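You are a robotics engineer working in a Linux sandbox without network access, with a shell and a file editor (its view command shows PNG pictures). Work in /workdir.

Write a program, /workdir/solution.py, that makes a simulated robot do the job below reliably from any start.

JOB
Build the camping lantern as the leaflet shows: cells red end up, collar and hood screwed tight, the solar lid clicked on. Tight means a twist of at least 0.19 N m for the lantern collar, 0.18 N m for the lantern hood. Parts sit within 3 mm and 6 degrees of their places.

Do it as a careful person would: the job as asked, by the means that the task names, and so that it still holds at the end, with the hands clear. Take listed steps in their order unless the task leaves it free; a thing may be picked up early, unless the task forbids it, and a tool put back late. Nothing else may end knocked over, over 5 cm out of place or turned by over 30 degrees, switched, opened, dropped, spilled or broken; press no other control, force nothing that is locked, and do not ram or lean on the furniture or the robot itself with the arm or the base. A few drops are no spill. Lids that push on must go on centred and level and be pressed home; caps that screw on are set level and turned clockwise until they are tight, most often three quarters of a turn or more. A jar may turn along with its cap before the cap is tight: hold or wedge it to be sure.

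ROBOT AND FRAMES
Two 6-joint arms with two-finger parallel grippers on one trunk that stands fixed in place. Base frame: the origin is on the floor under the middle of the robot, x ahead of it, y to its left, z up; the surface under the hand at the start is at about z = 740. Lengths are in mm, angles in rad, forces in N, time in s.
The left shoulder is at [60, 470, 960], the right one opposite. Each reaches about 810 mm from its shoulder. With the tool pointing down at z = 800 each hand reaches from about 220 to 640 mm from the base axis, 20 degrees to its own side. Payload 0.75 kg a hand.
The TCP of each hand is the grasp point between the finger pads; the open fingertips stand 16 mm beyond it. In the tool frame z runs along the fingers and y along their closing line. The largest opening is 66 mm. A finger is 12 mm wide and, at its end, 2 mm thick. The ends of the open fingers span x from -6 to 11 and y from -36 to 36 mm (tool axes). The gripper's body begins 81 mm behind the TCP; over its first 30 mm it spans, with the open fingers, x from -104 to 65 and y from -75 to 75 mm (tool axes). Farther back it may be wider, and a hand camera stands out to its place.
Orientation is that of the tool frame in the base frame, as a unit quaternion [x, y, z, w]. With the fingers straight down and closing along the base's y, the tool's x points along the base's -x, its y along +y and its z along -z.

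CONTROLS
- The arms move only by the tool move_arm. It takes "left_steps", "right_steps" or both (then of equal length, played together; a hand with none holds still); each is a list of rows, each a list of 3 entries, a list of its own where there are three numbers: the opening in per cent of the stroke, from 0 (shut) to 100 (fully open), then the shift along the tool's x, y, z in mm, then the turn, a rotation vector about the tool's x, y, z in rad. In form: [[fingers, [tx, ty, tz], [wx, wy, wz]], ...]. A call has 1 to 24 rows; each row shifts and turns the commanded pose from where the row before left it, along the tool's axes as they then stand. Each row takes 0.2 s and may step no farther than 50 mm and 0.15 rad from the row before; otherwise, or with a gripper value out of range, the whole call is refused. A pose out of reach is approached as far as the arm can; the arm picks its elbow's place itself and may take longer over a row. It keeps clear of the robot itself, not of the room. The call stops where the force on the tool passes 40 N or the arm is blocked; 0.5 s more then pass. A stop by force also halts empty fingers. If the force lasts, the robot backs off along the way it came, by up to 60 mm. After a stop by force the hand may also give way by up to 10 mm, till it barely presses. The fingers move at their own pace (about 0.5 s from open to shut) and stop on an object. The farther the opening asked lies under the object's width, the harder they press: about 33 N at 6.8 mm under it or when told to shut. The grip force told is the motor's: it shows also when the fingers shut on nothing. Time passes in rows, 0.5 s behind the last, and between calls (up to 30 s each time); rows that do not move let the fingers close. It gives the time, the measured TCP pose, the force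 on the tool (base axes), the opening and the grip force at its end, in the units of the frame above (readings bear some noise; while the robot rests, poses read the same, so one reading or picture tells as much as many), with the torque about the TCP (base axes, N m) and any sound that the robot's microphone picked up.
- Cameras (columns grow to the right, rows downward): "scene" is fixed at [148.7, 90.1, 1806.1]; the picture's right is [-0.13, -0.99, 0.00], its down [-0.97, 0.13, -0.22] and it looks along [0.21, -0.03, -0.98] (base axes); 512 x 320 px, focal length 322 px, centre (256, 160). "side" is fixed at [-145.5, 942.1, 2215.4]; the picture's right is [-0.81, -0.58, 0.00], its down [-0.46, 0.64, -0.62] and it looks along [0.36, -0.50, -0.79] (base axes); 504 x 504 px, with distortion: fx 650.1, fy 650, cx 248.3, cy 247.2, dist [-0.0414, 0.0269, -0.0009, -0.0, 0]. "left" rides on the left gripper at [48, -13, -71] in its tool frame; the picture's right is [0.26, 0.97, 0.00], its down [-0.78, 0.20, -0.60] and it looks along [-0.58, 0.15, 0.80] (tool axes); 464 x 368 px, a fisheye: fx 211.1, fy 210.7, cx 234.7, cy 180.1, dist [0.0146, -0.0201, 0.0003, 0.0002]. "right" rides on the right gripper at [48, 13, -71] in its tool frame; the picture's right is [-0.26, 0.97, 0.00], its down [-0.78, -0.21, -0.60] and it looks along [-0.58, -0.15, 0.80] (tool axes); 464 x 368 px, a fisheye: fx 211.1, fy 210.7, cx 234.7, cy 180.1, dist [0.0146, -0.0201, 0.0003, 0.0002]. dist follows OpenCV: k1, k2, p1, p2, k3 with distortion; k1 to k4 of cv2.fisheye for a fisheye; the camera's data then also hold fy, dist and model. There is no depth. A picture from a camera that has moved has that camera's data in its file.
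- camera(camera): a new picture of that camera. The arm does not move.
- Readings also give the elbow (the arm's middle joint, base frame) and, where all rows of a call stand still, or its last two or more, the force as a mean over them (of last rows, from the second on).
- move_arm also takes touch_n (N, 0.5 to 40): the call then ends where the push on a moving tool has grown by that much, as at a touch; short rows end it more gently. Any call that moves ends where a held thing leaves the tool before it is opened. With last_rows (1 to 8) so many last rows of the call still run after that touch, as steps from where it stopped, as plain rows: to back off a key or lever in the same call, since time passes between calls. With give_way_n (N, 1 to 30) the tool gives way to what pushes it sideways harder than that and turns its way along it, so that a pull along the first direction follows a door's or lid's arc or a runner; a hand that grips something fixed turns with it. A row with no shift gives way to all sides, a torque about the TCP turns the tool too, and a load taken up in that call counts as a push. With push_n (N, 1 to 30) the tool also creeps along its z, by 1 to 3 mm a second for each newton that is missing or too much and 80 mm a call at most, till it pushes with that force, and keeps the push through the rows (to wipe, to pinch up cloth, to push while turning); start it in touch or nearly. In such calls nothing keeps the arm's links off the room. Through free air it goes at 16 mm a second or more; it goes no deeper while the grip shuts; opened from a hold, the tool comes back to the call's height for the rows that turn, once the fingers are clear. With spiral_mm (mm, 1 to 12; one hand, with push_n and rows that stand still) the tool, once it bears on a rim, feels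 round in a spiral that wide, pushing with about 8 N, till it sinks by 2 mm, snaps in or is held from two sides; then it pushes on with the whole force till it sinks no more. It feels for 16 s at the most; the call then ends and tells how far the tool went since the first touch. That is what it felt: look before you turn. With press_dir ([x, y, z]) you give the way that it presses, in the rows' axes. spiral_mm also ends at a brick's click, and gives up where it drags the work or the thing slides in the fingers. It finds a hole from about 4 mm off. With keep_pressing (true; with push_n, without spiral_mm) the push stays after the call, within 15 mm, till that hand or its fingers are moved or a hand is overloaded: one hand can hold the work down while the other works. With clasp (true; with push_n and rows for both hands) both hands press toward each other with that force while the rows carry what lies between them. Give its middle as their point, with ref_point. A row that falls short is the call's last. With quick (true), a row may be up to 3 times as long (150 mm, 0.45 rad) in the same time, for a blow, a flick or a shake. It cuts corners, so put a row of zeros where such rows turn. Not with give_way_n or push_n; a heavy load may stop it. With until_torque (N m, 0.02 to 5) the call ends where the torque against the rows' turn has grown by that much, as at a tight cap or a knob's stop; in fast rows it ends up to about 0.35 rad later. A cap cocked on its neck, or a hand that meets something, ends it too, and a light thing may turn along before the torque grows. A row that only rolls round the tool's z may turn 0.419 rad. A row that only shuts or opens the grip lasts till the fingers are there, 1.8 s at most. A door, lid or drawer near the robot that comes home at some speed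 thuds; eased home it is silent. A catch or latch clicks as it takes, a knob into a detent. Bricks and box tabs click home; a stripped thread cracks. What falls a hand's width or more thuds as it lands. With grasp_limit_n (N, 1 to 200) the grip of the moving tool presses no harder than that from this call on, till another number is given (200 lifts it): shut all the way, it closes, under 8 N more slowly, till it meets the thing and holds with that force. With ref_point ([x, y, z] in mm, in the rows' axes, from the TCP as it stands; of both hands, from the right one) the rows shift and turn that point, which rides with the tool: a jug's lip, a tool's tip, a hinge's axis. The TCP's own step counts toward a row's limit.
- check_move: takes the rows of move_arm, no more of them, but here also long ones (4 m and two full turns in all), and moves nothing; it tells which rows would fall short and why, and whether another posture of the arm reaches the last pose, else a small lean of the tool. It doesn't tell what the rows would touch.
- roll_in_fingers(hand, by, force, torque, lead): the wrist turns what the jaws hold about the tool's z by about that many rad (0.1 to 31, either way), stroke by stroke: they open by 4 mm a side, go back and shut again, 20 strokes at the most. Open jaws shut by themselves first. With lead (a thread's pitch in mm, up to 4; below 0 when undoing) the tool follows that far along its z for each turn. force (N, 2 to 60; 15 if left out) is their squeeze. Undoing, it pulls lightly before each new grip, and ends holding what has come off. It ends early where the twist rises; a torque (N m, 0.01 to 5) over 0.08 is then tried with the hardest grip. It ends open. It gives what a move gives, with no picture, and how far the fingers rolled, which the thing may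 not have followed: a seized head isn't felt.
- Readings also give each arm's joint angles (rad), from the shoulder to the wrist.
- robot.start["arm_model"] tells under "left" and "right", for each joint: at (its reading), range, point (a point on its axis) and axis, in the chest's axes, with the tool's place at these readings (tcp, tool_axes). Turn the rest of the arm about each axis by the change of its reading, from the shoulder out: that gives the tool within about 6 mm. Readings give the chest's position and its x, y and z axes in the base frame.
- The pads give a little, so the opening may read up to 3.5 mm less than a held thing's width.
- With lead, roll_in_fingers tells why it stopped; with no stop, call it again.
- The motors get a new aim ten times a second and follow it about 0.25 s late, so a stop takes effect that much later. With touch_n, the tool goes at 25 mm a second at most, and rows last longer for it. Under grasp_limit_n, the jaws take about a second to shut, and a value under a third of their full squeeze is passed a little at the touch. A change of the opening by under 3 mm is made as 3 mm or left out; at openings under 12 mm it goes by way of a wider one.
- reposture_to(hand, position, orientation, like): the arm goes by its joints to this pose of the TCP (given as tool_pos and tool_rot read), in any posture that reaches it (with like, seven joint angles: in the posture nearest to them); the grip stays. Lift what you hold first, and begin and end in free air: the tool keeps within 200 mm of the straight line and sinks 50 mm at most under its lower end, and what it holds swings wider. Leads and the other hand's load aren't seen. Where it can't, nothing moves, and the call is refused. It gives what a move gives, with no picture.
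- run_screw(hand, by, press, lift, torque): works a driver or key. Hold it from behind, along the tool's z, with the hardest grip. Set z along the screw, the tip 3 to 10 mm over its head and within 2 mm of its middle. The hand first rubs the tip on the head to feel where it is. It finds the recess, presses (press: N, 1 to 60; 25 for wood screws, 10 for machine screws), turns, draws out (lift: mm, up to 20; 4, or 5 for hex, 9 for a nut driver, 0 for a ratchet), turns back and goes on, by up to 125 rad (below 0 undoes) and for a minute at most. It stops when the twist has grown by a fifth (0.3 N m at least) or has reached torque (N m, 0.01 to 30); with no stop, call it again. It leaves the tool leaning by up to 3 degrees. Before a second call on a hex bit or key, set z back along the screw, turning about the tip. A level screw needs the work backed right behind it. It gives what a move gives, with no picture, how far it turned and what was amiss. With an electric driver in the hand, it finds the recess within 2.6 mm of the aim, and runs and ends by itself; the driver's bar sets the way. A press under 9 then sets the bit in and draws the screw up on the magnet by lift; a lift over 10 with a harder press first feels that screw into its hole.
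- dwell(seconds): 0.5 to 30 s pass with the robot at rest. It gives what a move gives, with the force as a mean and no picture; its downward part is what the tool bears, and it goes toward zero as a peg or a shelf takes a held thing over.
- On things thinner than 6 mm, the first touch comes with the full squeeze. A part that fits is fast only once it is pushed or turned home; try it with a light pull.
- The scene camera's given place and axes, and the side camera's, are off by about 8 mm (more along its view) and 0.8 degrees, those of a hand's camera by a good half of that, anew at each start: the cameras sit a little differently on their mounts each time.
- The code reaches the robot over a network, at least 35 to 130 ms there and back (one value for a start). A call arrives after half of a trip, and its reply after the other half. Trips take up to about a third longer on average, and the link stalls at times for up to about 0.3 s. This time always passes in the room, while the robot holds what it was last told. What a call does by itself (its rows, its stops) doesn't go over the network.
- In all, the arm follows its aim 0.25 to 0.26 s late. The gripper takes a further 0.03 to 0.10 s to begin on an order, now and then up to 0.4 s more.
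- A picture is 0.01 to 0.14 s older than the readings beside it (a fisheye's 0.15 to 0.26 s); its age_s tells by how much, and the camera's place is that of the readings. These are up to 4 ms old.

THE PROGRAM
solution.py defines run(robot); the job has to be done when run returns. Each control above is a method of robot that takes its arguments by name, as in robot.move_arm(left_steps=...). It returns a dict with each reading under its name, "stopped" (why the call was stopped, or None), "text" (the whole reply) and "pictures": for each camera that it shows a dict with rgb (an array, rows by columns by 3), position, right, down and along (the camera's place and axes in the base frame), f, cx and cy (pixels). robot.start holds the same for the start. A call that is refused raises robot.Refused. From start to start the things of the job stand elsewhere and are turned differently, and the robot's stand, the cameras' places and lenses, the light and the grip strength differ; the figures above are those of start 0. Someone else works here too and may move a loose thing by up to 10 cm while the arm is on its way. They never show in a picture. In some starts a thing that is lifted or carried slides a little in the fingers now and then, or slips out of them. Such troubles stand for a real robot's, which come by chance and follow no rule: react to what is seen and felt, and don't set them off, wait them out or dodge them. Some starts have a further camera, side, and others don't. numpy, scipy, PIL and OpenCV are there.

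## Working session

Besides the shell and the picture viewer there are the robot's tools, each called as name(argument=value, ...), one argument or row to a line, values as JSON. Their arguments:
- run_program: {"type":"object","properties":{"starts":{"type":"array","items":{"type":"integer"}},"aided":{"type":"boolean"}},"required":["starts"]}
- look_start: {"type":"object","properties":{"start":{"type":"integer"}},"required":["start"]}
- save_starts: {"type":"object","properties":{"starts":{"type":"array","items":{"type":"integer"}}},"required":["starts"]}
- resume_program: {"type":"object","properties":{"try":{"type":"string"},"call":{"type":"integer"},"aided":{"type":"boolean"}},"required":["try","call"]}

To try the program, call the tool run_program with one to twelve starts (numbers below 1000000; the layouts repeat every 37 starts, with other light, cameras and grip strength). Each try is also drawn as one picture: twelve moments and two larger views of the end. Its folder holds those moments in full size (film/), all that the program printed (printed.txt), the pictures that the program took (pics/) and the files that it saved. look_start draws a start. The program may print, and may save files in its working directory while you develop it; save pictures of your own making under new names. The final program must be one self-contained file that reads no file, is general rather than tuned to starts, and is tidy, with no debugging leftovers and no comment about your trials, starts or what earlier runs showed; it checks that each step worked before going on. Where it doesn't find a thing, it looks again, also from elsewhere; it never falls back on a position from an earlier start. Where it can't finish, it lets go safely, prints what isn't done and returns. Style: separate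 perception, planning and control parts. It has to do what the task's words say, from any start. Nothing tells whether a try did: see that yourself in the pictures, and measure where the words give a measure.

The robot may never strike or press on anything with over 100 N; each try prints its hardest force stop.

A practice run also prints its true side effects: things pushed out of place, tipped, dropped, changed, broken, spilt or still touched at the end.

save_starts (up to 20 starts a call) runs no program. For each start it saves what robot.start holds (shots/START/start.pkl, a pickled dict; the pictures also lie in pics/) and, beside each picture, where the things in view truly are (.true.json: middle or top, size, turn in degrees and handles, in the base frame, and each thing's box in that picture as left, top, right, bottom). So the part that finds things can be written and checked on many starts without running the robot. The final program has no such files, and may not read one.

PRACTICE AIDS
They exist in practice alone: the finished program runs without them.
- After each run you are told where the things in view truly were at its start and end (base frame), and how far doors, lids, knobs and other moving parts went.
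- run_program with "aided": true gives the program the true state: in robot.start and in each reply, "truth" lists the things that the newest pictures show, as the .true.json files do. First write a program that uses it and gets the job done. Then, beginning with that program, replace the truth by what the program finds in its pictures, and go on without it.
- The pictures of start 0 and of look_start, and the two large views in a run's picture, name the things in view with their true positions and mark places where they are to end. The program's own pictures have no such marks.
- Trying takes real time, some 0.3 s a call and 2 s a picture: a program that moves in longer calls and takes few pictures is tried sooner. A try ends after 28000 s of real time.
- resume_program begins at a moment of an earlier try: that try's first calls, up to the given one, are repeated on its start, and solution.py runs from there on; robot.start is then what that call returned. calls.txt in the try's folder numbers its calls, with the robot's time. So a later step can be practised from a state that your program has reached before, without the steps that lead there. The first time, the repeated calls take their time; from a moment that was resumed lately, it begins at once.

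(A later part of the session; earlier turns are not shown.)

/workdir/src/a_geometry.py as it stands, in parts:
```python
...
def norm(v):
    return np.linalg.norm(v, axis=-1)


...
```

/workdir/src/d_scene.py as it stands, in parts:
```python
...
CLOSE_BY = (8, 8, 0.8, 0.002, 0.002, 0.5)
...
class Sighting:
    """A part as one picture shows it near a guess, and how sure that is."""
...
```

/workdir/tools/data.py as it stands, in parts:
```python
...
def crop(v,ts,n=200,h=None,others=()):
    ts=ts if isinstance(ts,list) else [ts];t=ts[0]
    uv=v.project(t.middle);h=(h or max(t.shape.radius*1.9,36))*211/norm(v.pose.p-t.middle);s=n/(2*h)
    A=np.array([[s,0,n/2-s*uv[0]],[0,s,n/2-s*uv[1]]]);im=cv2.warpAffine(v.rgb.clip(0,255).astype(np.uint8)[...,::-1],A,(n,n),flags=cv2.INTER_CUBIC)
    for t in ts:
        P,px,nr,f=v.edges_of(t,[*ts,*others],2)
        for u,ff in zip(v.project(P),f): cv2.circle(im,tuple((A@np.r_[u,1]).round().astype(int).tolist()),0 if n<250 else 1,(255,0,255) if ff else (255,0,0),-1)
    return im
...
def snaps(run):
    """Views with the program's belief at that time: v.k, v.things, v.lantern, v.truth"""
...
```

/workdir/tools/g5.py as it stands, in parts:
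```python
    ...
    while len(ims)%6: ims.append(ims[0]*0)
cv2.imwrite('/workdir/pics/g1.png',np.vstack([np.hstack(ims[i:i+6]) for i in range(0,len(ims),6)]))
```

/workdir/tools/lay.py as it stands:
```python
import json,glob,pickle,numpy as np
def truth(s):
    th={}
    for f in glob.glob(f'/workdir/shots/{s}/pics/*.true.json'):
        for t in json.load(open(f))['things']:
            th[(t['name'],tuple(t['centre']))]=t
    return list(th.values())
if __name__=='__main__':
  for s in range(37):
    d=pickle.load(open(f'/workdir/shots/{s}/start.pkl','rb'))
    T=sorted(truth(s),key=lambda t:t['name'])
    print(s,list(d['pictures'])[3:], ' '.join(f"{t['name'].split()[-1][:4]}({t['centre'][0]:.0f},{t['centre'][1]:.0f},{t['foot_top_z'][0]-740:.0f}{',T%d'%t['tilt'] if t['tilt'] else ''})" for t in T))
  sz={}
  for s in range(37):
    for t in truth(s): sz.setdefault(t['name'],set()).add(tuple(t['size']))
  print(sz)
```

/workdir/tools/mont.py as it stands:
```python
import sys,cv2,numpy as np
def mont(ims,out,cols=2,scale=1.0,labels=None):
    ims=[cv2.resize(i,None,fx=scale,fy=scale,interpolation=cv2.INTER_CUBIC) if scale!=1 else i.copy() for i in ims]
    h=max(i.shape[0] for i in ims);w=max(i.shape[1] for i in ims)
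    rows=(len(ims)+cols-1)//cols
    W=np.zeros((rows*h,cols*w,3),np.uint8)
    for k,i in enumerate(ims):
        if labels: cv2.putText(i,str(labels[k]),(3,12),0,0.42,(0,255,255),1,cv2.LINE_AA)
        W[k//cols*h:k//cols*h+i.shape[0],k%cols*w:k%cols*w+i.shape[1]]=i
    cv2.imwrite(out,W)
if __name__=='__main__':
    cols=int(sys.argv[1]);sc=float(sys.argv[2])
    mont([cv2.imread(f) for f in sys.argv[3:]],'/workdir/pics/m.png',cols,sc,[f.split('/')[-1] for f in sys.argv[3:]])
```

run_program(
  starts=[185,188,194,217,219,208],
  aided=true,
)

```text
start 185: the program ran to its end; ended at 784 s after 565 calls; force stops 0; side effects: none; picture: runs/016_start185/film.png
truly, at the start (base frame, mm): lantern foot middle [426.0, 98.0, 760.0], turned 64.0 degrees; lantern cell middle [396.0, 352.0, 769.0], turned -61.0 degrees; lantern cell middle [602.0, 178.0, 765.0], turned -147.0 degrees; lantern cell middle [569.0, 252.0, 765.0], turned 102.0 degrees; lamp tower middle [297.0, 344.0, 760.0], turned -165.0 degrees; lantern globe middle [372.0, -134.0, 770.0], turned -122.0 degrees; mirror cone middle [633.0, -249.0, 749.0], turned 179.0 degrees; lantern collar middle [458.0, 212.0, 793.0], turned -109.0 degrees; lantern hood middle [485.0, -124.0, 749.0], turned 18.0 degrees; solar lid middle [382.0, -266.0, 745.0], turned 106.0 degrees
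truly, at the end (base frame, mm): lantern foot middle [304.0, -23.0, 760.0], turned 78.0 degrees; lantern cell middle [396.0, 352.0, 769.0], turned -61.0 degrees; lantern cell middle [602.0, 178.0, 765.0], turned -147.0 degrees; lantern cell middle [555.0, 203.0, 765.0], turned -156.0 degrees; lamp tower middle [303.0, 273.0, 760.0], turned 35.0 degrees; lantern globe middle [319.0, -152.0, 770.0], turned 73.0 degrees; mirror cone middle [633.0, -249.0, 749.0], turned 179.0 degrees; lantern collar middle [458.0, 212.0, 793.0], turned -109.0 degrees; lantern hood middle [485.0, -124.0, 749.0], turned 18.0 degrees; solar lid middle [383.0, -267.0, 745.0], turned 107.0 degrees; green solar torch middle [340.0, -565.0, 764.0], turned -90.0 degrees; torch box lid flap middle [353.0, -687.0, 741.0], turned to -0.0 degrees (shut 90.0, open 0.0)
truly, parts that move: torch box lid flap turns from 90 (shut) to 0 (open) degrees: -0 at the start, -0 to -0 on the way, -0 at the end; torch box right lid wing turns from 90 (shut) to 0 (open) degrees: 0 at the start, 0 to 0 on the way, 0 at the end; torch box lid turns from 90 (shut) to 0 (open) degrees: 0 at the start, 0 to 0 on the way, 0 at the end; torch box left lid wing turns from 90 (shut) to 0 (open) degrees: 0 at the start, 0 to 0 on the way, 0 at the end
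The lantern is built: collar and hood felt tight, and the lid clicked.

start 188: the program ran to its end; ended at 1635 s after 1334 calls; force stops 0; side effects: none; picture: runs/016_start188/film.png
truly, at the start (base frame, mm): lantern foot middle [500.0, 390.0, 760.0], turned -3.0 degrees; lantern cell middle [360.0, 183.0, 765.0], turned -157.0 degrees; lantern cell middle [436.0, 181.0, 765.0], turned 168.0 degrees; lantern cell middle [496.0, 115.0, 765.0], turned 160.0 degrees; lamp tower middle [438.0, 137.0, 760.0], turned -141.0 degrees; lantern globe middle [461.0, 21.0, 770.0], turned -75.0 degrees; mirror cone middle [553.0, -108.0, 749.0], turned 72.0 degrees; lantern collar middle [517.0, 180.0, 793.0], turned -148.0 degrees; lantern hood middle [497.0, -267.0, 749.0], turned 168.0 degrees; solar lid middle [613.0, 51.0, 745.0], turned 166.0 degrees; orange plug middle [551.0, 596.0, 746.0], turned -90.0 degrees
truly, at the end (base frame, mm): lantern foot middle [357.0, 76.0, 760.0], turned -29.0 degrees; lantern cell middle [350.0, 303.0, 765.0], turned -58.0 degrees; lantern cell middle [436.0, 181.0, 765.0], turned 168.0 degrees; lantern cell middle [496.0, 115.0, 765.0], turned 160.0 degrees; lamp tower middle [353.0, 243.0, 760.0], turned 35.0 degrees; lantern globe middle [573.0, 259.0, 770.0], turned 115.0 degrees; mirror cone middle [553.0, -108.0, 749.0], turned 72.0 degrees; lantern collar middle [517.0, 180.0, 793.0], turned -148.0 degrees; lantern hood middle [497.0, -267.0, 749.0], turned 168.0 degrees; solar lid middle [613.0, 51.0, 745.0], turned 166.0 degrees; green solar torch middle [390.0, -564.0, 764.0], turned -90.0 degrees; torch box lid flap middle [403.0, -687.0, 741.0], turned to -0.0 degrees (shut 90.0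, open 0.0); orange plug middle [551.0, 596.0, 746.0], turned -90.0 degrees
truly, parts that move: torch box lid flap turns from 90 (shut) to 0 (open) degrees: -0 at the start, -0 to -0 on the way, -0 at the end; torch box lid turns from 90 (shut) to 0 (open) degrees: 0 at the start, 0 to 0 on the way, 0 at the end; torch box left lid wing turns from 90 (shut) to 0 (open) degrees: 0 at the start, 0 to 0 on the way, 0 at the end
The lantern is built: collar and hood felt tight, and the lid clicked.

start 194: the program ran to its end; ended at 1710 s after 1421 calls; force stops 0; side effects: none; picture: runs/016_start194/film.png
truly, at the start (base frame, mm): lantern foot middle [316.0, 93.0, 760.0], turned -7.0 degrees; lantern cell middle [435.0, 353.0, 765.0], turned 31.0 degrees; lantern cell middle [395.0, -15.0, 765.0], turned 9.0 degrees; lantern cell middle [463.0, -41.0, 765.0], turned -107.0 degrees; lamp tower middle [523.0, 10.0, 760.0], turned 142.0 degrees; lantern globe middle [299.0, -41.0, 770.0], turned 17.0 degrees; mirror cone middle [445.0, -176.0, 749.0], turned -119.0 degrees; lantern collar middle [391.0, -79.0, 793.0], turned -84.0 degrees; lantern hood middle [543.0, -213.0, 749.0], turned 71.0 degrees; solar lid middle [384.0, -296.0, 745.0], turned -21.0 degrees; lantern leaflet middle [729.0, 25.0, 873.0], turned -91.0 degrees
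truly, at the end (base frame, mm): lantern foot middle [305.0, -149.0, 760.0], turned 38.0 degrees; lantern cell middle [435.0, 353.0, 765.0], turned 31.0 degrees; lantern cell middle [527.0, -124.0, 765.0], turned -140.0 degrees; lantern cell middle [463.0, -41.0, 765.0], turned -107.0 degrees; lamp tower middle [474.0, -100.0, 760.0], turned 155.0 degrees; lantern globe middle [348.0, 5.0, 770.0], turned 165.0 degrees; mirror cone middle [445.0, -176.0, 749.0], turned -119.0 degrees; lantern collar middle [391.0, -79.0, 793.0], turned -84.0 degrees; lantern hood middle [543.0, -213.0, 749.0], turned 71.0 degrees; solar lid middle [384.0, -296.0, 745.0], turned -21.0 degrees; green solar torch middle [340.0, -614.0, 764.0], turned -90.0 degrees; orange plug middle [501.0, 546.0, 746.0], turned -90.0 degrees; torch box lid flap middle [353.0, -737.0, 741.0], turned to -0.0 degrees (shut 90.0, open 0.0)
truly, parts that move: torch box lid flap turns from 90 (shut) to 0 (open) degrees: -0 at the start, -0 to -0 on the way, -0 at the end
The lantern is built: collar and hood felt tight, and the lid clicked.

start 217: the program ran to its end; ended at 1409 s after 1163 calls; force stops 0; side effects: none; picture: runs/016_start217/film.png
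truly, at the start (base frame, mm): lantern foot middle [413.0, -213.0, 760.0], turned 9.0 degrees; lantern cell middle [334.0, 210.0, 765.0], turned -9.0 degrees; lantern cell middle [496.0, 197.0, 765.0], turned 12.0 degrees; lantern cell middle [449.0, 114.0, 765.0], turned -133.0 degrees; lamp tower middle [354.0, -24.0, 760.0], turned -117.0 degrees; lantern globe middle [577.0, 147.0, 770.0], turned -119.0 degrees; mirror cone middle [602.0, -224.0, 749.0], turned 14.0 degrees; lantern collar middle [438.0, -77.0, 793.0], turned -65.0 degrees; lantern hood middle [509.0, -219.0, 749.0], turned -177.0 degrees; solar lid middle [472.0, 32.0, 745.0], turned 139.0 degrees; lantern leaflet middle [783.0, -6.0, 873.0], turned -89.0 degrees
truly, at the end (base frame, mm): lantern foot middle [358.0, -151.0, 760.0], turned -21.0 degrees; lantern cell middle [334.0, 210.0, 765.0], turned -9.0 degrees; lantern cell middle [496.0, 197.0, 765.0], turned 12.0 degrees; lantern cell middle [449.0, 114.0, 765.0], turned -133.0 degrees; lamp tower middle [352.0, 0.0, 749.0], turned 124.0 degrees; lantern globe middle [521.0, -124.0, 770.0], turned 109.0 degrees; mirror cone middle [602.0, -224.0, 749.0], turned 14.0 degrees; lantern collar middle [438.0, -77.0, 793.0], turned -65.0 degrees; lantern hood middle [509.0, -219.0, 749.0], turned -177.0 degrees; solar lid middle [472.0, 32.0, 745.0], turned 139.0 degrees; green solar torch middle [390.0, -614.0, 764.0], turned -90.0 degrees; torch box lid flap middle [403.0, -737.0, 741.0], turned to -0.0 degrees (shut 90.0, open 0.0)
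truly, parts that move: torch box lid flap turns from 90 (shut) to 0 (open) degrees: -0 at the start, -0 to -0 on the way, -0 at the end
Stopped, as the tower doesn't come within reach. Not done: tower, cell, cell, globe, globe.

start 219: the program ran to its end; ended at 776 s after 585 calls; force stops 0; side effects: none; picture: runs/016_start219/film.png
truly, at the start (base frame, mm): lantern foot middle [463.0, -149.0, 760.0], turned -80.0 degrees; lantern cell middle [478.0, 315.0, 765.0], turned -65.0 degrees; lantern cell middle [485.0, 98.0, 769.0], turned 18.0 degrees; lantern cell middle [599.0, -13.0, 765.0], turned -7.0 degrees; lamp tower middle [606.0, 145.0, 760.0], turned 87.0 degrees; lantern globe middle [420.0, -14.0, 770.0], turned -16.0 degrees; mirror cone middle [586.0, -119.0, 749.0], turned 107.0 degrees; lantern collar middle [603.0, 55.0, 793.0], turned 144.0 degrees; lantern hood middle [559.0, -247.0, 749.0], turned 16.0 degrees; solar lid middle [595.0, -376.0, 745.0], turned 137.0 degrees
truly, at the end (base frame, mm): lantern foot middle [408.0, -122.0, 760.0], turned -80.0 degrees; lantern cell middle [478.0, 315.0, 765.0], turned -65.0 degrees; lantern cell middle [535.0, -175.0, 747.0], turned 23.0 degrees; lantern cell middle [599.0, -13.0, 765.0], turned -7.0 degrees; lamp tower middle [502.0, -306.0, 760.0], turned 117.0 degrees; lantern globe middle [458.0, -242.0, 770.0], turned -83.0 degrees; mirror cone middle [586.0, -119.0, 749.0], turned 107.0 degrees; lantern collar middle [603.0, 55.0, 793.0], turned 144.0 degrees; lantern hood middle [559.0, -247.0, 749.0], turned 16.0 degrees; solar lid middle [595.0, -376.0, 745.0], turned 137.0 degrees; green solar torch middle [440.0, -665.0, 764.0], turned -90.0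 degrees; orange plug middle [601.0, 496.0, 746.0], turned -90.0 degrees
truly, parts that move: torch box lid flap turns from 90 (shut) to 0 (open) degrees: -0 at the start, -0 to -0 on the way, -0 at the end
Stopped, as the cell isn't where it was. Not done: cell, globe, globe.

start 208: the program ran to its end; ended at 1452 s after 1201 calls; force stops 0; side effects: none; picture: runs/016_start208/film.png
truly, at the start (base frame, mm): lantern foot middle [417.0, 65.0, 760.0], turned 19.0 degrees; lantern cell middle [473.0, 384.0, 765.0], turned 49.0 degrees; lantern cell middle [483.0, 275.0, 769.0], turned -90.0 degrees; lantern cell middle [528.0, 155.0, 765.0], turned -104.0 degrees; lamp tower middle [545.0, 288.0, 760.0], turned -129.0 degrees; lantern globe middle [620.0, -8.0, 770.0], turned -85.0 degrees; mirror cone middle [665.0, 168.0, 749.0], turned 79.0 degrees; lantern collar middle [509.0, 33.0, 793.0], turned -166.0 degrees; lantern hood middle [589.0, -185.0, 749.0], turned -21.0 degrees; solar lid middle [453.0, -63.0, 745.0], turned 97.0 degrees; orange plug middle [601.0, 596.0, 746.0], turned -90.0 degrees; lantern leaflet middle [831.0, 155.0, 873.0], turned -88.0 degrees
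truly, at the end (base frame, mm): lantern foot middle [409.0, 115.0, 760.0], turned 34.0 degrees; lantern cell middle [473.0, 384.0, 765.0], turned 49.0 degrees; lantern cell middle [483.0, 275.0, 769.0], turned -90.0 degrees; lantern cell middle [528.0, 155.0, 765.0], turned -104.0 degrees; lamp tower middle [549.0, 283.0, 749.0], turned 167.0 degrees; lantern globe middle [574.0, 211.0, 770.0], turned 25.0 degrees; mirror cone middle [665.0, 168.0, 749.0], turned 79.0 degrees; lantern collar middle [509.0, 33.0, 793.0], turned -166.0 degrees; lantern hood middle [589.0, -185.0, 749.0], turned -21.0 degrees; solar lid middle [453.0, -63.0, 745.0], turned 97.0 degrees; green solar torch middle [440.0, -565.0, 764.0], turned -90.0 degrees; torch box lid flap middle [453.0, -687.0, 741.0], turned to -0.0 degrees (shut 90.0, open 0.0); orange plug middle [601.0, 596.0, 746.0], turned -90.0 degrees
truly, parts that move: torch box lid flap turns from 90 (shut) to 0 (open) degrees: -0 at the start, -0 to -0 on the way, -0 at the end; torch box lid turns from 90 (shut) to 0 (open) degrees: 0 at the start, 0 to 0 on the way, 0 at the end; torch box left lid wing turns from 90 (shut) to 0 (open) degrees: 0 at the start, 0 to 0 on the way, 0 at the end
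Stopped, as the tower isn't where it was. Not done: tower, cell, cell, globe, globe.
```

```bash
cd /workdir; for r in 185 188 194 217 219 208; do echo == $r; grep "INJECT\|RIGHTED\|SETBACK\|TAKE" runs/016_start$r/notes.txt | awk '/TAKE/{n++; next} /injected/{next} {printf "%s [%d] %s %s %s %s %s| ", $1, n, $2,$3,($2=="SETBACK"?$4:""),($2=="SETBACK"?$5:""),($2=="SETBACK"?$6:""); n=0}'; echo; done; grep -v "  go\|  bear" runs/016_start217/notes.txt | awk '$1>290 && $1<460' | cut -c1-170 | head -40
```

```text
== 185
155 [2] INJECT globe   | 179 [1] SETBACK the globe isn't where| 242 [2] RIGHTED globe   | 277 [1] INJECT tower   | 362 [3] RIGHTED tower   | 393 [1] INJECT cell   | 448 [2] RIGHTED cell   | 482 [1] INJECT globe   | 551 [2] RIGHTED globe   | 
== 188
183 [3] INJECT globe   | 213 [1] SETBACK the left arm doesn't| 239 [1] RIGHTED globe   | 278 [1] INJECT tower   | 456 [6] SETBACK the tower doesn't come| 607 [6] SETBACK the tower doesn't come| 755 [6] SETBACK the tower doesn't come| 903 [6] SETBACK the tower doesn't come| 1036 [6] SETBACK the tower isn't where| 1103 [2] RIGHTED tower   | 1136 [1] INJECT cell   | 1227 [3] RIGHTED cell   | 1259 [1] INJECT globe   | 1291 [1] SETBACK the left arm doesn't| 1320 [1] RIGHTED globe   | 
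== 194
194 [3] INJECT globe   | 258 [2] RIGHTED globe   | 319 [2] INJECT tower   | 494 [6] SETBACK the tower doesn't come| 661 [6] SETBACK the tower doesn't come| 833 [6] SETBACK the tower doesn't come| 990 [6] SETBACK the tower doesn't come| 1127 [6] SETBACK the tower isn't where| 1153 [1] RIGHTED tower   | 1188 [1] INJECT cell   | 1286 [3] RIGHTED cell   | 1318 [1] INJECT globe   | 1407 [3] RIGHTED globe   | 
== 217
230 [4] INJECT globe   | 325 [3] RIGHTED globe   | 364 [1] INJECT tower   | 417 [2] SETBACK the tower isn't where| 434 [1] SETBACK the tower isn't where| 503 [3] SETBACK the tower isn't where| 678 [6] SETBACK the tower doesn't come| 839 [6] SETBACK the tower doesn't come| 994 [6] SETBACK the tower doesn't come| 1158 [6] SETBACK the tower doesn't come| 
== 219
161 [2] INJECT globe   | 220 [2] RIGHTED globe   | 293 [2] INJECT tower   | 353 [2] RIGHTED tower   | 428 [2] INJECT cell   | 472 [2] SETBACK the cell isn't where| 515 [2] SETBACK the cell isn't where| 528 [1] SETBACK the cell isn't where| 541 [1] SETBACK the cell isn't where| 554 [1] SETBACK the cell isn't where| 567 [1] SETBACK the cell isn't where| 580 [1] SETBACK the cell isn't where| 
== 208
194 [3] INJECT globe   | 312 [4] RIGHTED globe   | 343 [1] INJECT tower   | 383 [2] SETBACK the tower isn't where| 547 [6] SETBACK the tower doesn't come| 704 [6] SETBACK the tower doesn't come| 867 [6] SETBACK the tower doesn't come| 1026 [6] SETBACK the tower doesn't come| 1190 [6] SETBACK the tower doesn't come| 1196 [1] SETBACK the tower isn't where| 
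293 inhand 0.98 55 [-1.07 -0.02  0.79 -0.   -0.53 -0.26] [-30.17  -0.09  34.93]
300 rest [-0.03  0.11  0.35] [-5.4 -2.4  4.6]
303 TAKE globe right [ 519.97 -123.81  740.  ] [ 0. -0.  1.] 36.97 0.0 0.88
308 locate globe 1.0 1.0 [ 2.93 -0.06 -0.22]
322 gap globe 52.6 [ 1.83 -0.49  0.91]
325 inhand 1.0 51 [-1.08 -0.12 -0.44  0.04  0.35 -0.02] [ 3.02 -0.22 56.46]
325 RIGHTED globe
325 SET globe [ 520. -124.  740.] [ 0. -0.  1.] [ 0.01  0.01 -1.  ]
328 inhand 1.0 51 [-0.22 -0.05  0.09  0.05 -0.15 -0.05] [ 2.81 -0.27 56.55]
334 rest [ 0.92 -0.53  0.25] [-3.8 -3.1  1.6]
337 TAKE tower right [353.33 -24.18 739.97] [ 0. -0.  1.] 395.64 0.0 0.04
341 locate tower 1.0 1.0 [-0.19  0.04  0.45]
356 gap tower 17.3 [ 1.57 -0.86  1.66]
359 inhand 0.92 40 [-0.24 -0.   -0.6   0.07  0.14  2.6 ] [ 3.57 -0.1  34.04]
364 INJECT tower 0 [350.67  -9.75 839.6 ]
364 SETBACK injected
377 FOUND {'tower'} 3 cell[448. 114. 741.] collar[437. -78. 740.] lid[471.  32. 740.] cell[495. 196. 740.] cell[333. 209. 741.] cone[ 601. -224.  740.] hood[ 509. -220.  
377 TAKE tower right [326.28  -5.31 750.48] [ 0.93 -0.37 -0.  ] 158.34 -3.0 24.46
381 locate tower 0.54 0.63 [-0.2  -0.72 -0.52]
395 gap tower 19.8 [0.39 0.11 0.29]
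398 inhand 0.81 31 [-0.41  0.19  0.23 -0.11  0.09  0.3 ] [18.86  0.24 10.48]
398 SET tower [379.44   8.72 749.09] [-0.77 -0.64  0.  ] [ 0.04  0.03 -1.  ]
401 inhand 0.93 30 [-0.07  0.03  0.01 -0.13  0.08 -0.38] [18.78  0.27 10.49]
407 rest [0.3  0.55 0.39] [-3.  -5.4  5.3]
413 TAKE tower left [379.75   9.26 749.09] [-0.77 -0.64  0.  ] -140.52 39.0 12.81
417 locate tower 0.45 0.8 [-0.88  0.3   0.55]
417 FORGET tower [379.75   9.26 749.09]
417 SETBACK the tower isn't where it was
430 FOUND {'tower'} 3 cell[448. 114. 741.] collar[437. -78. 740.] lid[471.  32. 740.] cell[495. 196. 740.] cell[333. 209. 741.] cone[ 601. -224.  740.] hood[ 509. -220.  
430 TAKE tower left [347.69 -15.06 750.46] [ 0.78  0.62 -0.  ] 218.68 39.0 12.97
434 locate tower 0.45 0.74 [ 0.89 -0.32 -0.04]
434 FORGET tower [347.69 -15.06 750.46]
434 SETBACK the tower isn't where it was
447 FOUND {'tower'} 3 cell[448. 114. 741.] collar[437. -78. 740.] lid[471.  32. 740.] cell[495. 196. 740.] cell[333. 209. 741.] cone[ 601. -224.  740.] hood[ 509. -220.  
447 TAKE tower left [347.92 -15.77 750.48] [ 0.76  0.65 -0.  ] 220.23 39.0 12.86
451 locate tower 0.52 0.8 [ 0.57  0.08 -0.27]
```

```bash
cd /workdir && grep -v "  go\|  bear" runs/016_start217/notes.txt | awk '$1>500 && $1<580' | cut -c1-150 | head -20; echo; grep -v "  go\|  bear" runs/016_start188/notes.txt | awk '$1>195 && $1<345' | grep -v "inhand\|rest" | cut -c1-150 | head -30; echo;  grep -v "  go\|  bear" runs/016_start219/notes.txt | awk '$1>428 && $1<530' | cut -c1-150 | grep -v "FORGET\|FOUND"; cat > tools/g6.py <<'E'
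from data import *
ims=[]
for run,kind,ks in (('217','tower',(381,417,434,503)),('219','cell',(472,515,528)),('208','tower',(383,1196)),('188','tower',(1036,)),('194','tower',(1127,)),('185','globe',(179,))):
    V=snaps('016_start'+run)
    for k in ks:
        v=min(V,key=lambda v:abs(v.k-k))
        t=min((t for t in v.things if t.kind==kind),key=lambda t:norm(t.middle-v.tool.p));o=[x for x in v.things if x is not t]
        s=Sighting(v,t,CLOSE_BY,o,reaches=(14,8,4,2));im=crop(v,s.thing,300,others=o)
        cv2.putText(im,f'{run} {k} {s.score:.2f} {s.fit.support:.2f}',(5,15),0,0.5,(0,255,255));ims.append(im)
cv2.imwrite('/workdir/pics/g1.png',np.vstack([np.hstack(ims[i:i+6]) for i in range(0,len(ims),6)]))
E
cd tools; python3 g6.py
```

```text
503 locate tower 0.5 0.81 [ 0.37 -0.91  1.25]
503 FORGET tower [336.71 -12.98 748.85]
503 SETBACK the tower isn't where it was
516 FOUND {'tower'} 3 cell[448. 114. 741.] collar[437. -78. 740.] lid[471.  32. 740.] cell[495. 196. 740.] cell[333. 209. 741.] cone[ 601. -224.  740.
516 TAKE tower left [336.91 -13.74 750.49] [0.78 0.63 0.  ] 218.91 39.0 12.88
520 locate tower 0.54 0.75 [ 0.15  0.09 -0.23]
528 gap tower 19.8 [-0.13  0.06  0.07]
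531 inhand 0.71 45 [ 0.27  0.22 -0.62  0.14 -0.08 -0.9 ] [-18.58   0.23  27.71]
531 SET tower [336.55 -12.71 749.08] [0.77 0.64 0.  ] [-0.49 -0.39 -0.78]
534 inhand 0.73 45 [ 0.17 -0.05 -0.14  0.09  0.14 -0.06] [-18.41   0.17  27.56]
541 rest [ 0.18 -0.79  1.31] [-0.8  2.   6.7]
544 TAKE tower left [336.65 -13.48 749.08] [0.77 0.64 0.  ] 219.44 39.0 12.87
547 locate tower 0.59 0.78 [-0.94  0.86  0.78]
554 gap tower 19.8 [-0.32 -0.2  -0.44]
557 inhand 0.69 45 [ 0.17  0.2  -0.97  0.13 -0.45 -0.87] [-18.44   0.18  27.28]
557 SET tower [336.36 -12.47 749.2 ] [ 0.78  0.62 -0.01] [-0.5  -0.39 -0.78]
560 inhand 0.67 45 [ 0.04  0.04 -0.07  0.05  0.02 -0.12] [-18.4    0.23  27.21]
566 rest [ 1.2  -1.31  1.57] [1.6 0.4 4.5]
569 TAKE tower left [337.65 -13.94 749.2 ] [ 0.78  0.62 -0.01] 218.56 39.0 12.88
572 locate tower 0.61 0.8 [-0.74 -0.95  0.73]

205 gap globe 52.1 [ 0.89  0.09 -0.94]
208 SET globe [576. 260. 740.] [0. 0. 1.] [-0.26 -0.57 -0.78]
213 SETBACK the left arm doesn't reach [580. 268. 780.]
214 SET globe [576. 260. 740.] [-0.  0.  1.] [-0.11 -0.67 -0.74]
225 TAKE globe left [575.9  259.64 740.  ] [-0.  0.  1.] -22.19 0.0 0.0
229 locate globe 1.0 1.0 [ 0.72  0.02 -0.24]
236 gap globe 52.2 [ 0.16  0.35 -0.5 ]
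239 RIGHTED globe
239 SET globe [576. 260. 740.] [-0.  0.  1.] [ 0.  0. -1.]
251 TAKE tower left [440.38 138.32 740.09] [ 0. -0.  1.] 311.57 0.0 0.34
255 locate tower 1.0 1.0 [-0.04  0.42  0.74]
269 gap tower 17.4 [ 0.34 -0.88  0.07]
278 INJECT tower 0 [369.27 244.44 837.84]
278 SETBACK injected
295 FOUND {'tower'} 4 cell[499. 116. 741.] cell[438. 182. 741.] collar[520. 181. 740.] cell[363. 184. 741.] cone[ 556. -107.  740.] hood[ 500. -266.  
295 TAKE tower left [351.75 242.78 750.47] [ 0.92  0.4  -0.  ] 23.35 -3.0 25.83
298 locate tower 0.78 1.0 [ 0.18  1.34 -0.28]
308 gap tower 19.9 [ 0.08  0.19 -0.52]
311 SET tower [353.09 224.21 749.23] [ 0.15  0.99 -0.01] [-0.01 -0.05 -1.  ]
324 TAKE tower left [354.06 223.1  749.23] [ 0.15  0.99 -0.01] 261.65 39.0 13.83
329 locate tower 0.67 0.82 [ 0.26 -1.43  0.52]
335 gap tower 19.9 [-0.39 -0.01 -0.97]
338 SET tower [353.17 224.2  749.15] [ 0.14  0.99 -0.  ] [-0.09 -0.62 -0.78]

438 TAKE cell right [ 543.87 -180.69  746.97] [-0.61  0.79 -0.  ] 307.62 39.0 14.34
441 locate cell 0.66 0.78 [ 0.12 -1.01  0.11]
452 gap cell 12.5 [-0.59 -0.29  0.26]
455 inhand 0.74 34 [-0.87 -0.34  0.94  0.   -0.18 -0.  ] [-22.89  -0.39  34.11]
455 SET cell [ 536. -172.  740.] [-0.  0.  1.] [-0.29  0.72 -0.63]
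459 inhand 0.19 37 [ 1.25  0.01  0.55  0.03 -0.88  2.57] [-21.64  -0.38  34.66]
465 rest [-0.18  0.13 -2.35] [-2.8 -2.   1.5]
468 TAKE cell right [ 535.8  -171.83  740.  ] [-0.  0.  1.] 32.07 0.0 0.0
472 locate cell 0.0 0.07 [0.7  2.57 0.01]
472 SETBACK the cell isn't where it was
482 TAKE cell right [ 545.61 -192.29  747.  ] [-0.39  0.92 -0.  ] 112.76 4.0 25.09
485 locate cell 0.82 0.82 [-0.2  -0.69  0.75]
493 gap cell 12.8 [-0.2   0.48 -0.23]
496 inhand 0.74 38 [ 0.57 -0.02 -0.11 -0.    0.27 -0.32] [31.46 -0.03  7.62]
496 SET cell [ 526.44 -149.71  747.11] [ 0.39 -0.92 -0.  ] [ 0.02 -0.07 -1.  ]
500 inhand 0.63 38 [ 0.14  0.17 -0.41  0.   -0.01  0.19] [31.6   0.14  7.2 ]
507 rest [0.38 0.57 0.94] [-3.2 -2.   3.5]
510 TAKE cell right [ 526.84 -149.13  747.11] [ 0.39 -0.92 -0.  ] 113.22 39.0 13.9
515 locate cell 0.37 0.72 [-0.37 -0.41  0.1 ]
515 SETBACK the cell isn't where it was
525 TAKE cell right [ 527.2  -149.54  747.  ] [ 0.39 -0.92  0.  ] 113.04 39.0 13.8
528 locate cell 0.43 0.71 [-0.75  0.16  0.04]
528 SETBACK the cell isn't where it was
```

View /workdir/pics/g1.png

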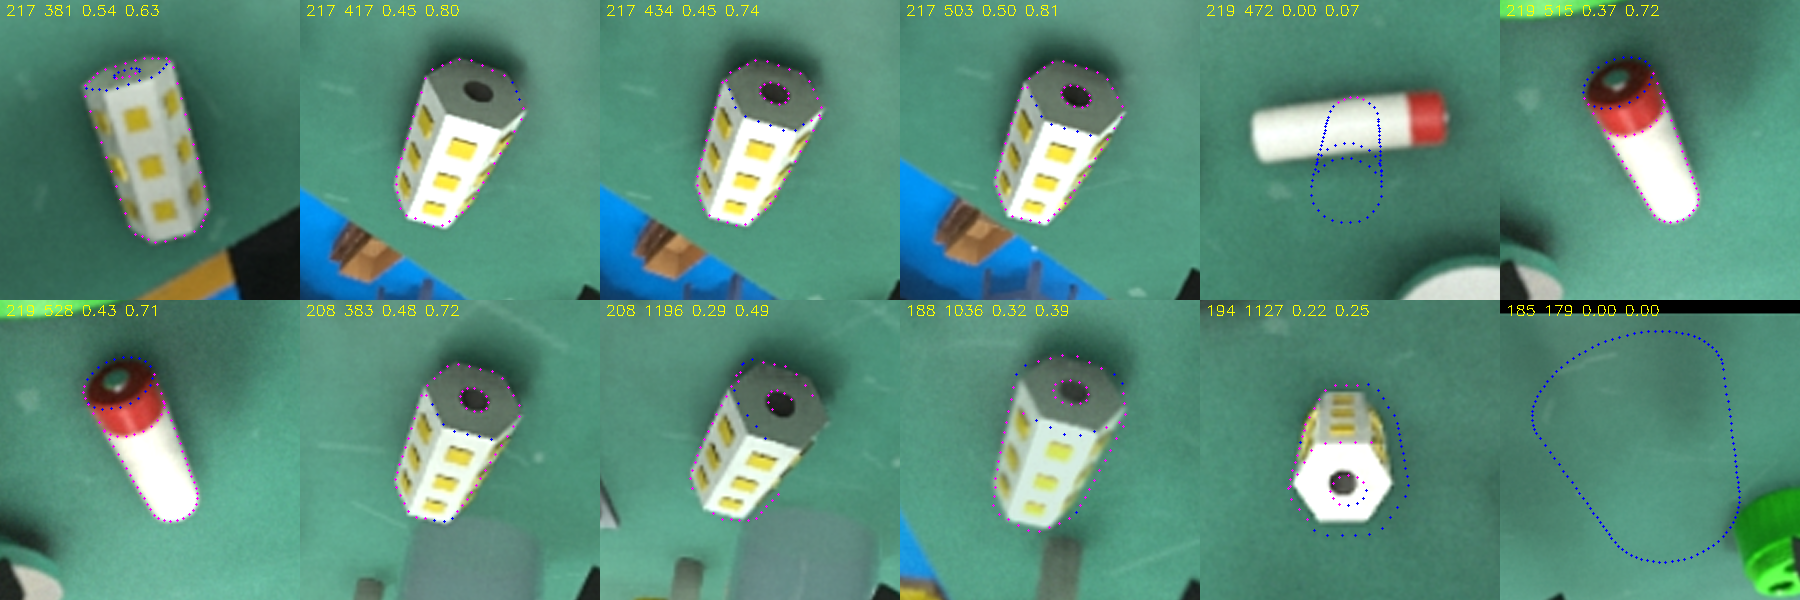

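```bash
cd /workdir && ls && wc -l src/*.py
```

```text
dev
pics
runs
shots
solution.py
src
start0
tools
  166 src/a_geometry.py
  247 src/b_shapes.py
  250 src/c_vision.py
  336 src/d_scene.py
  263 src/e_planning.py
  200 src/f_control.py
  394 src/g_job.py
 1856 total
```

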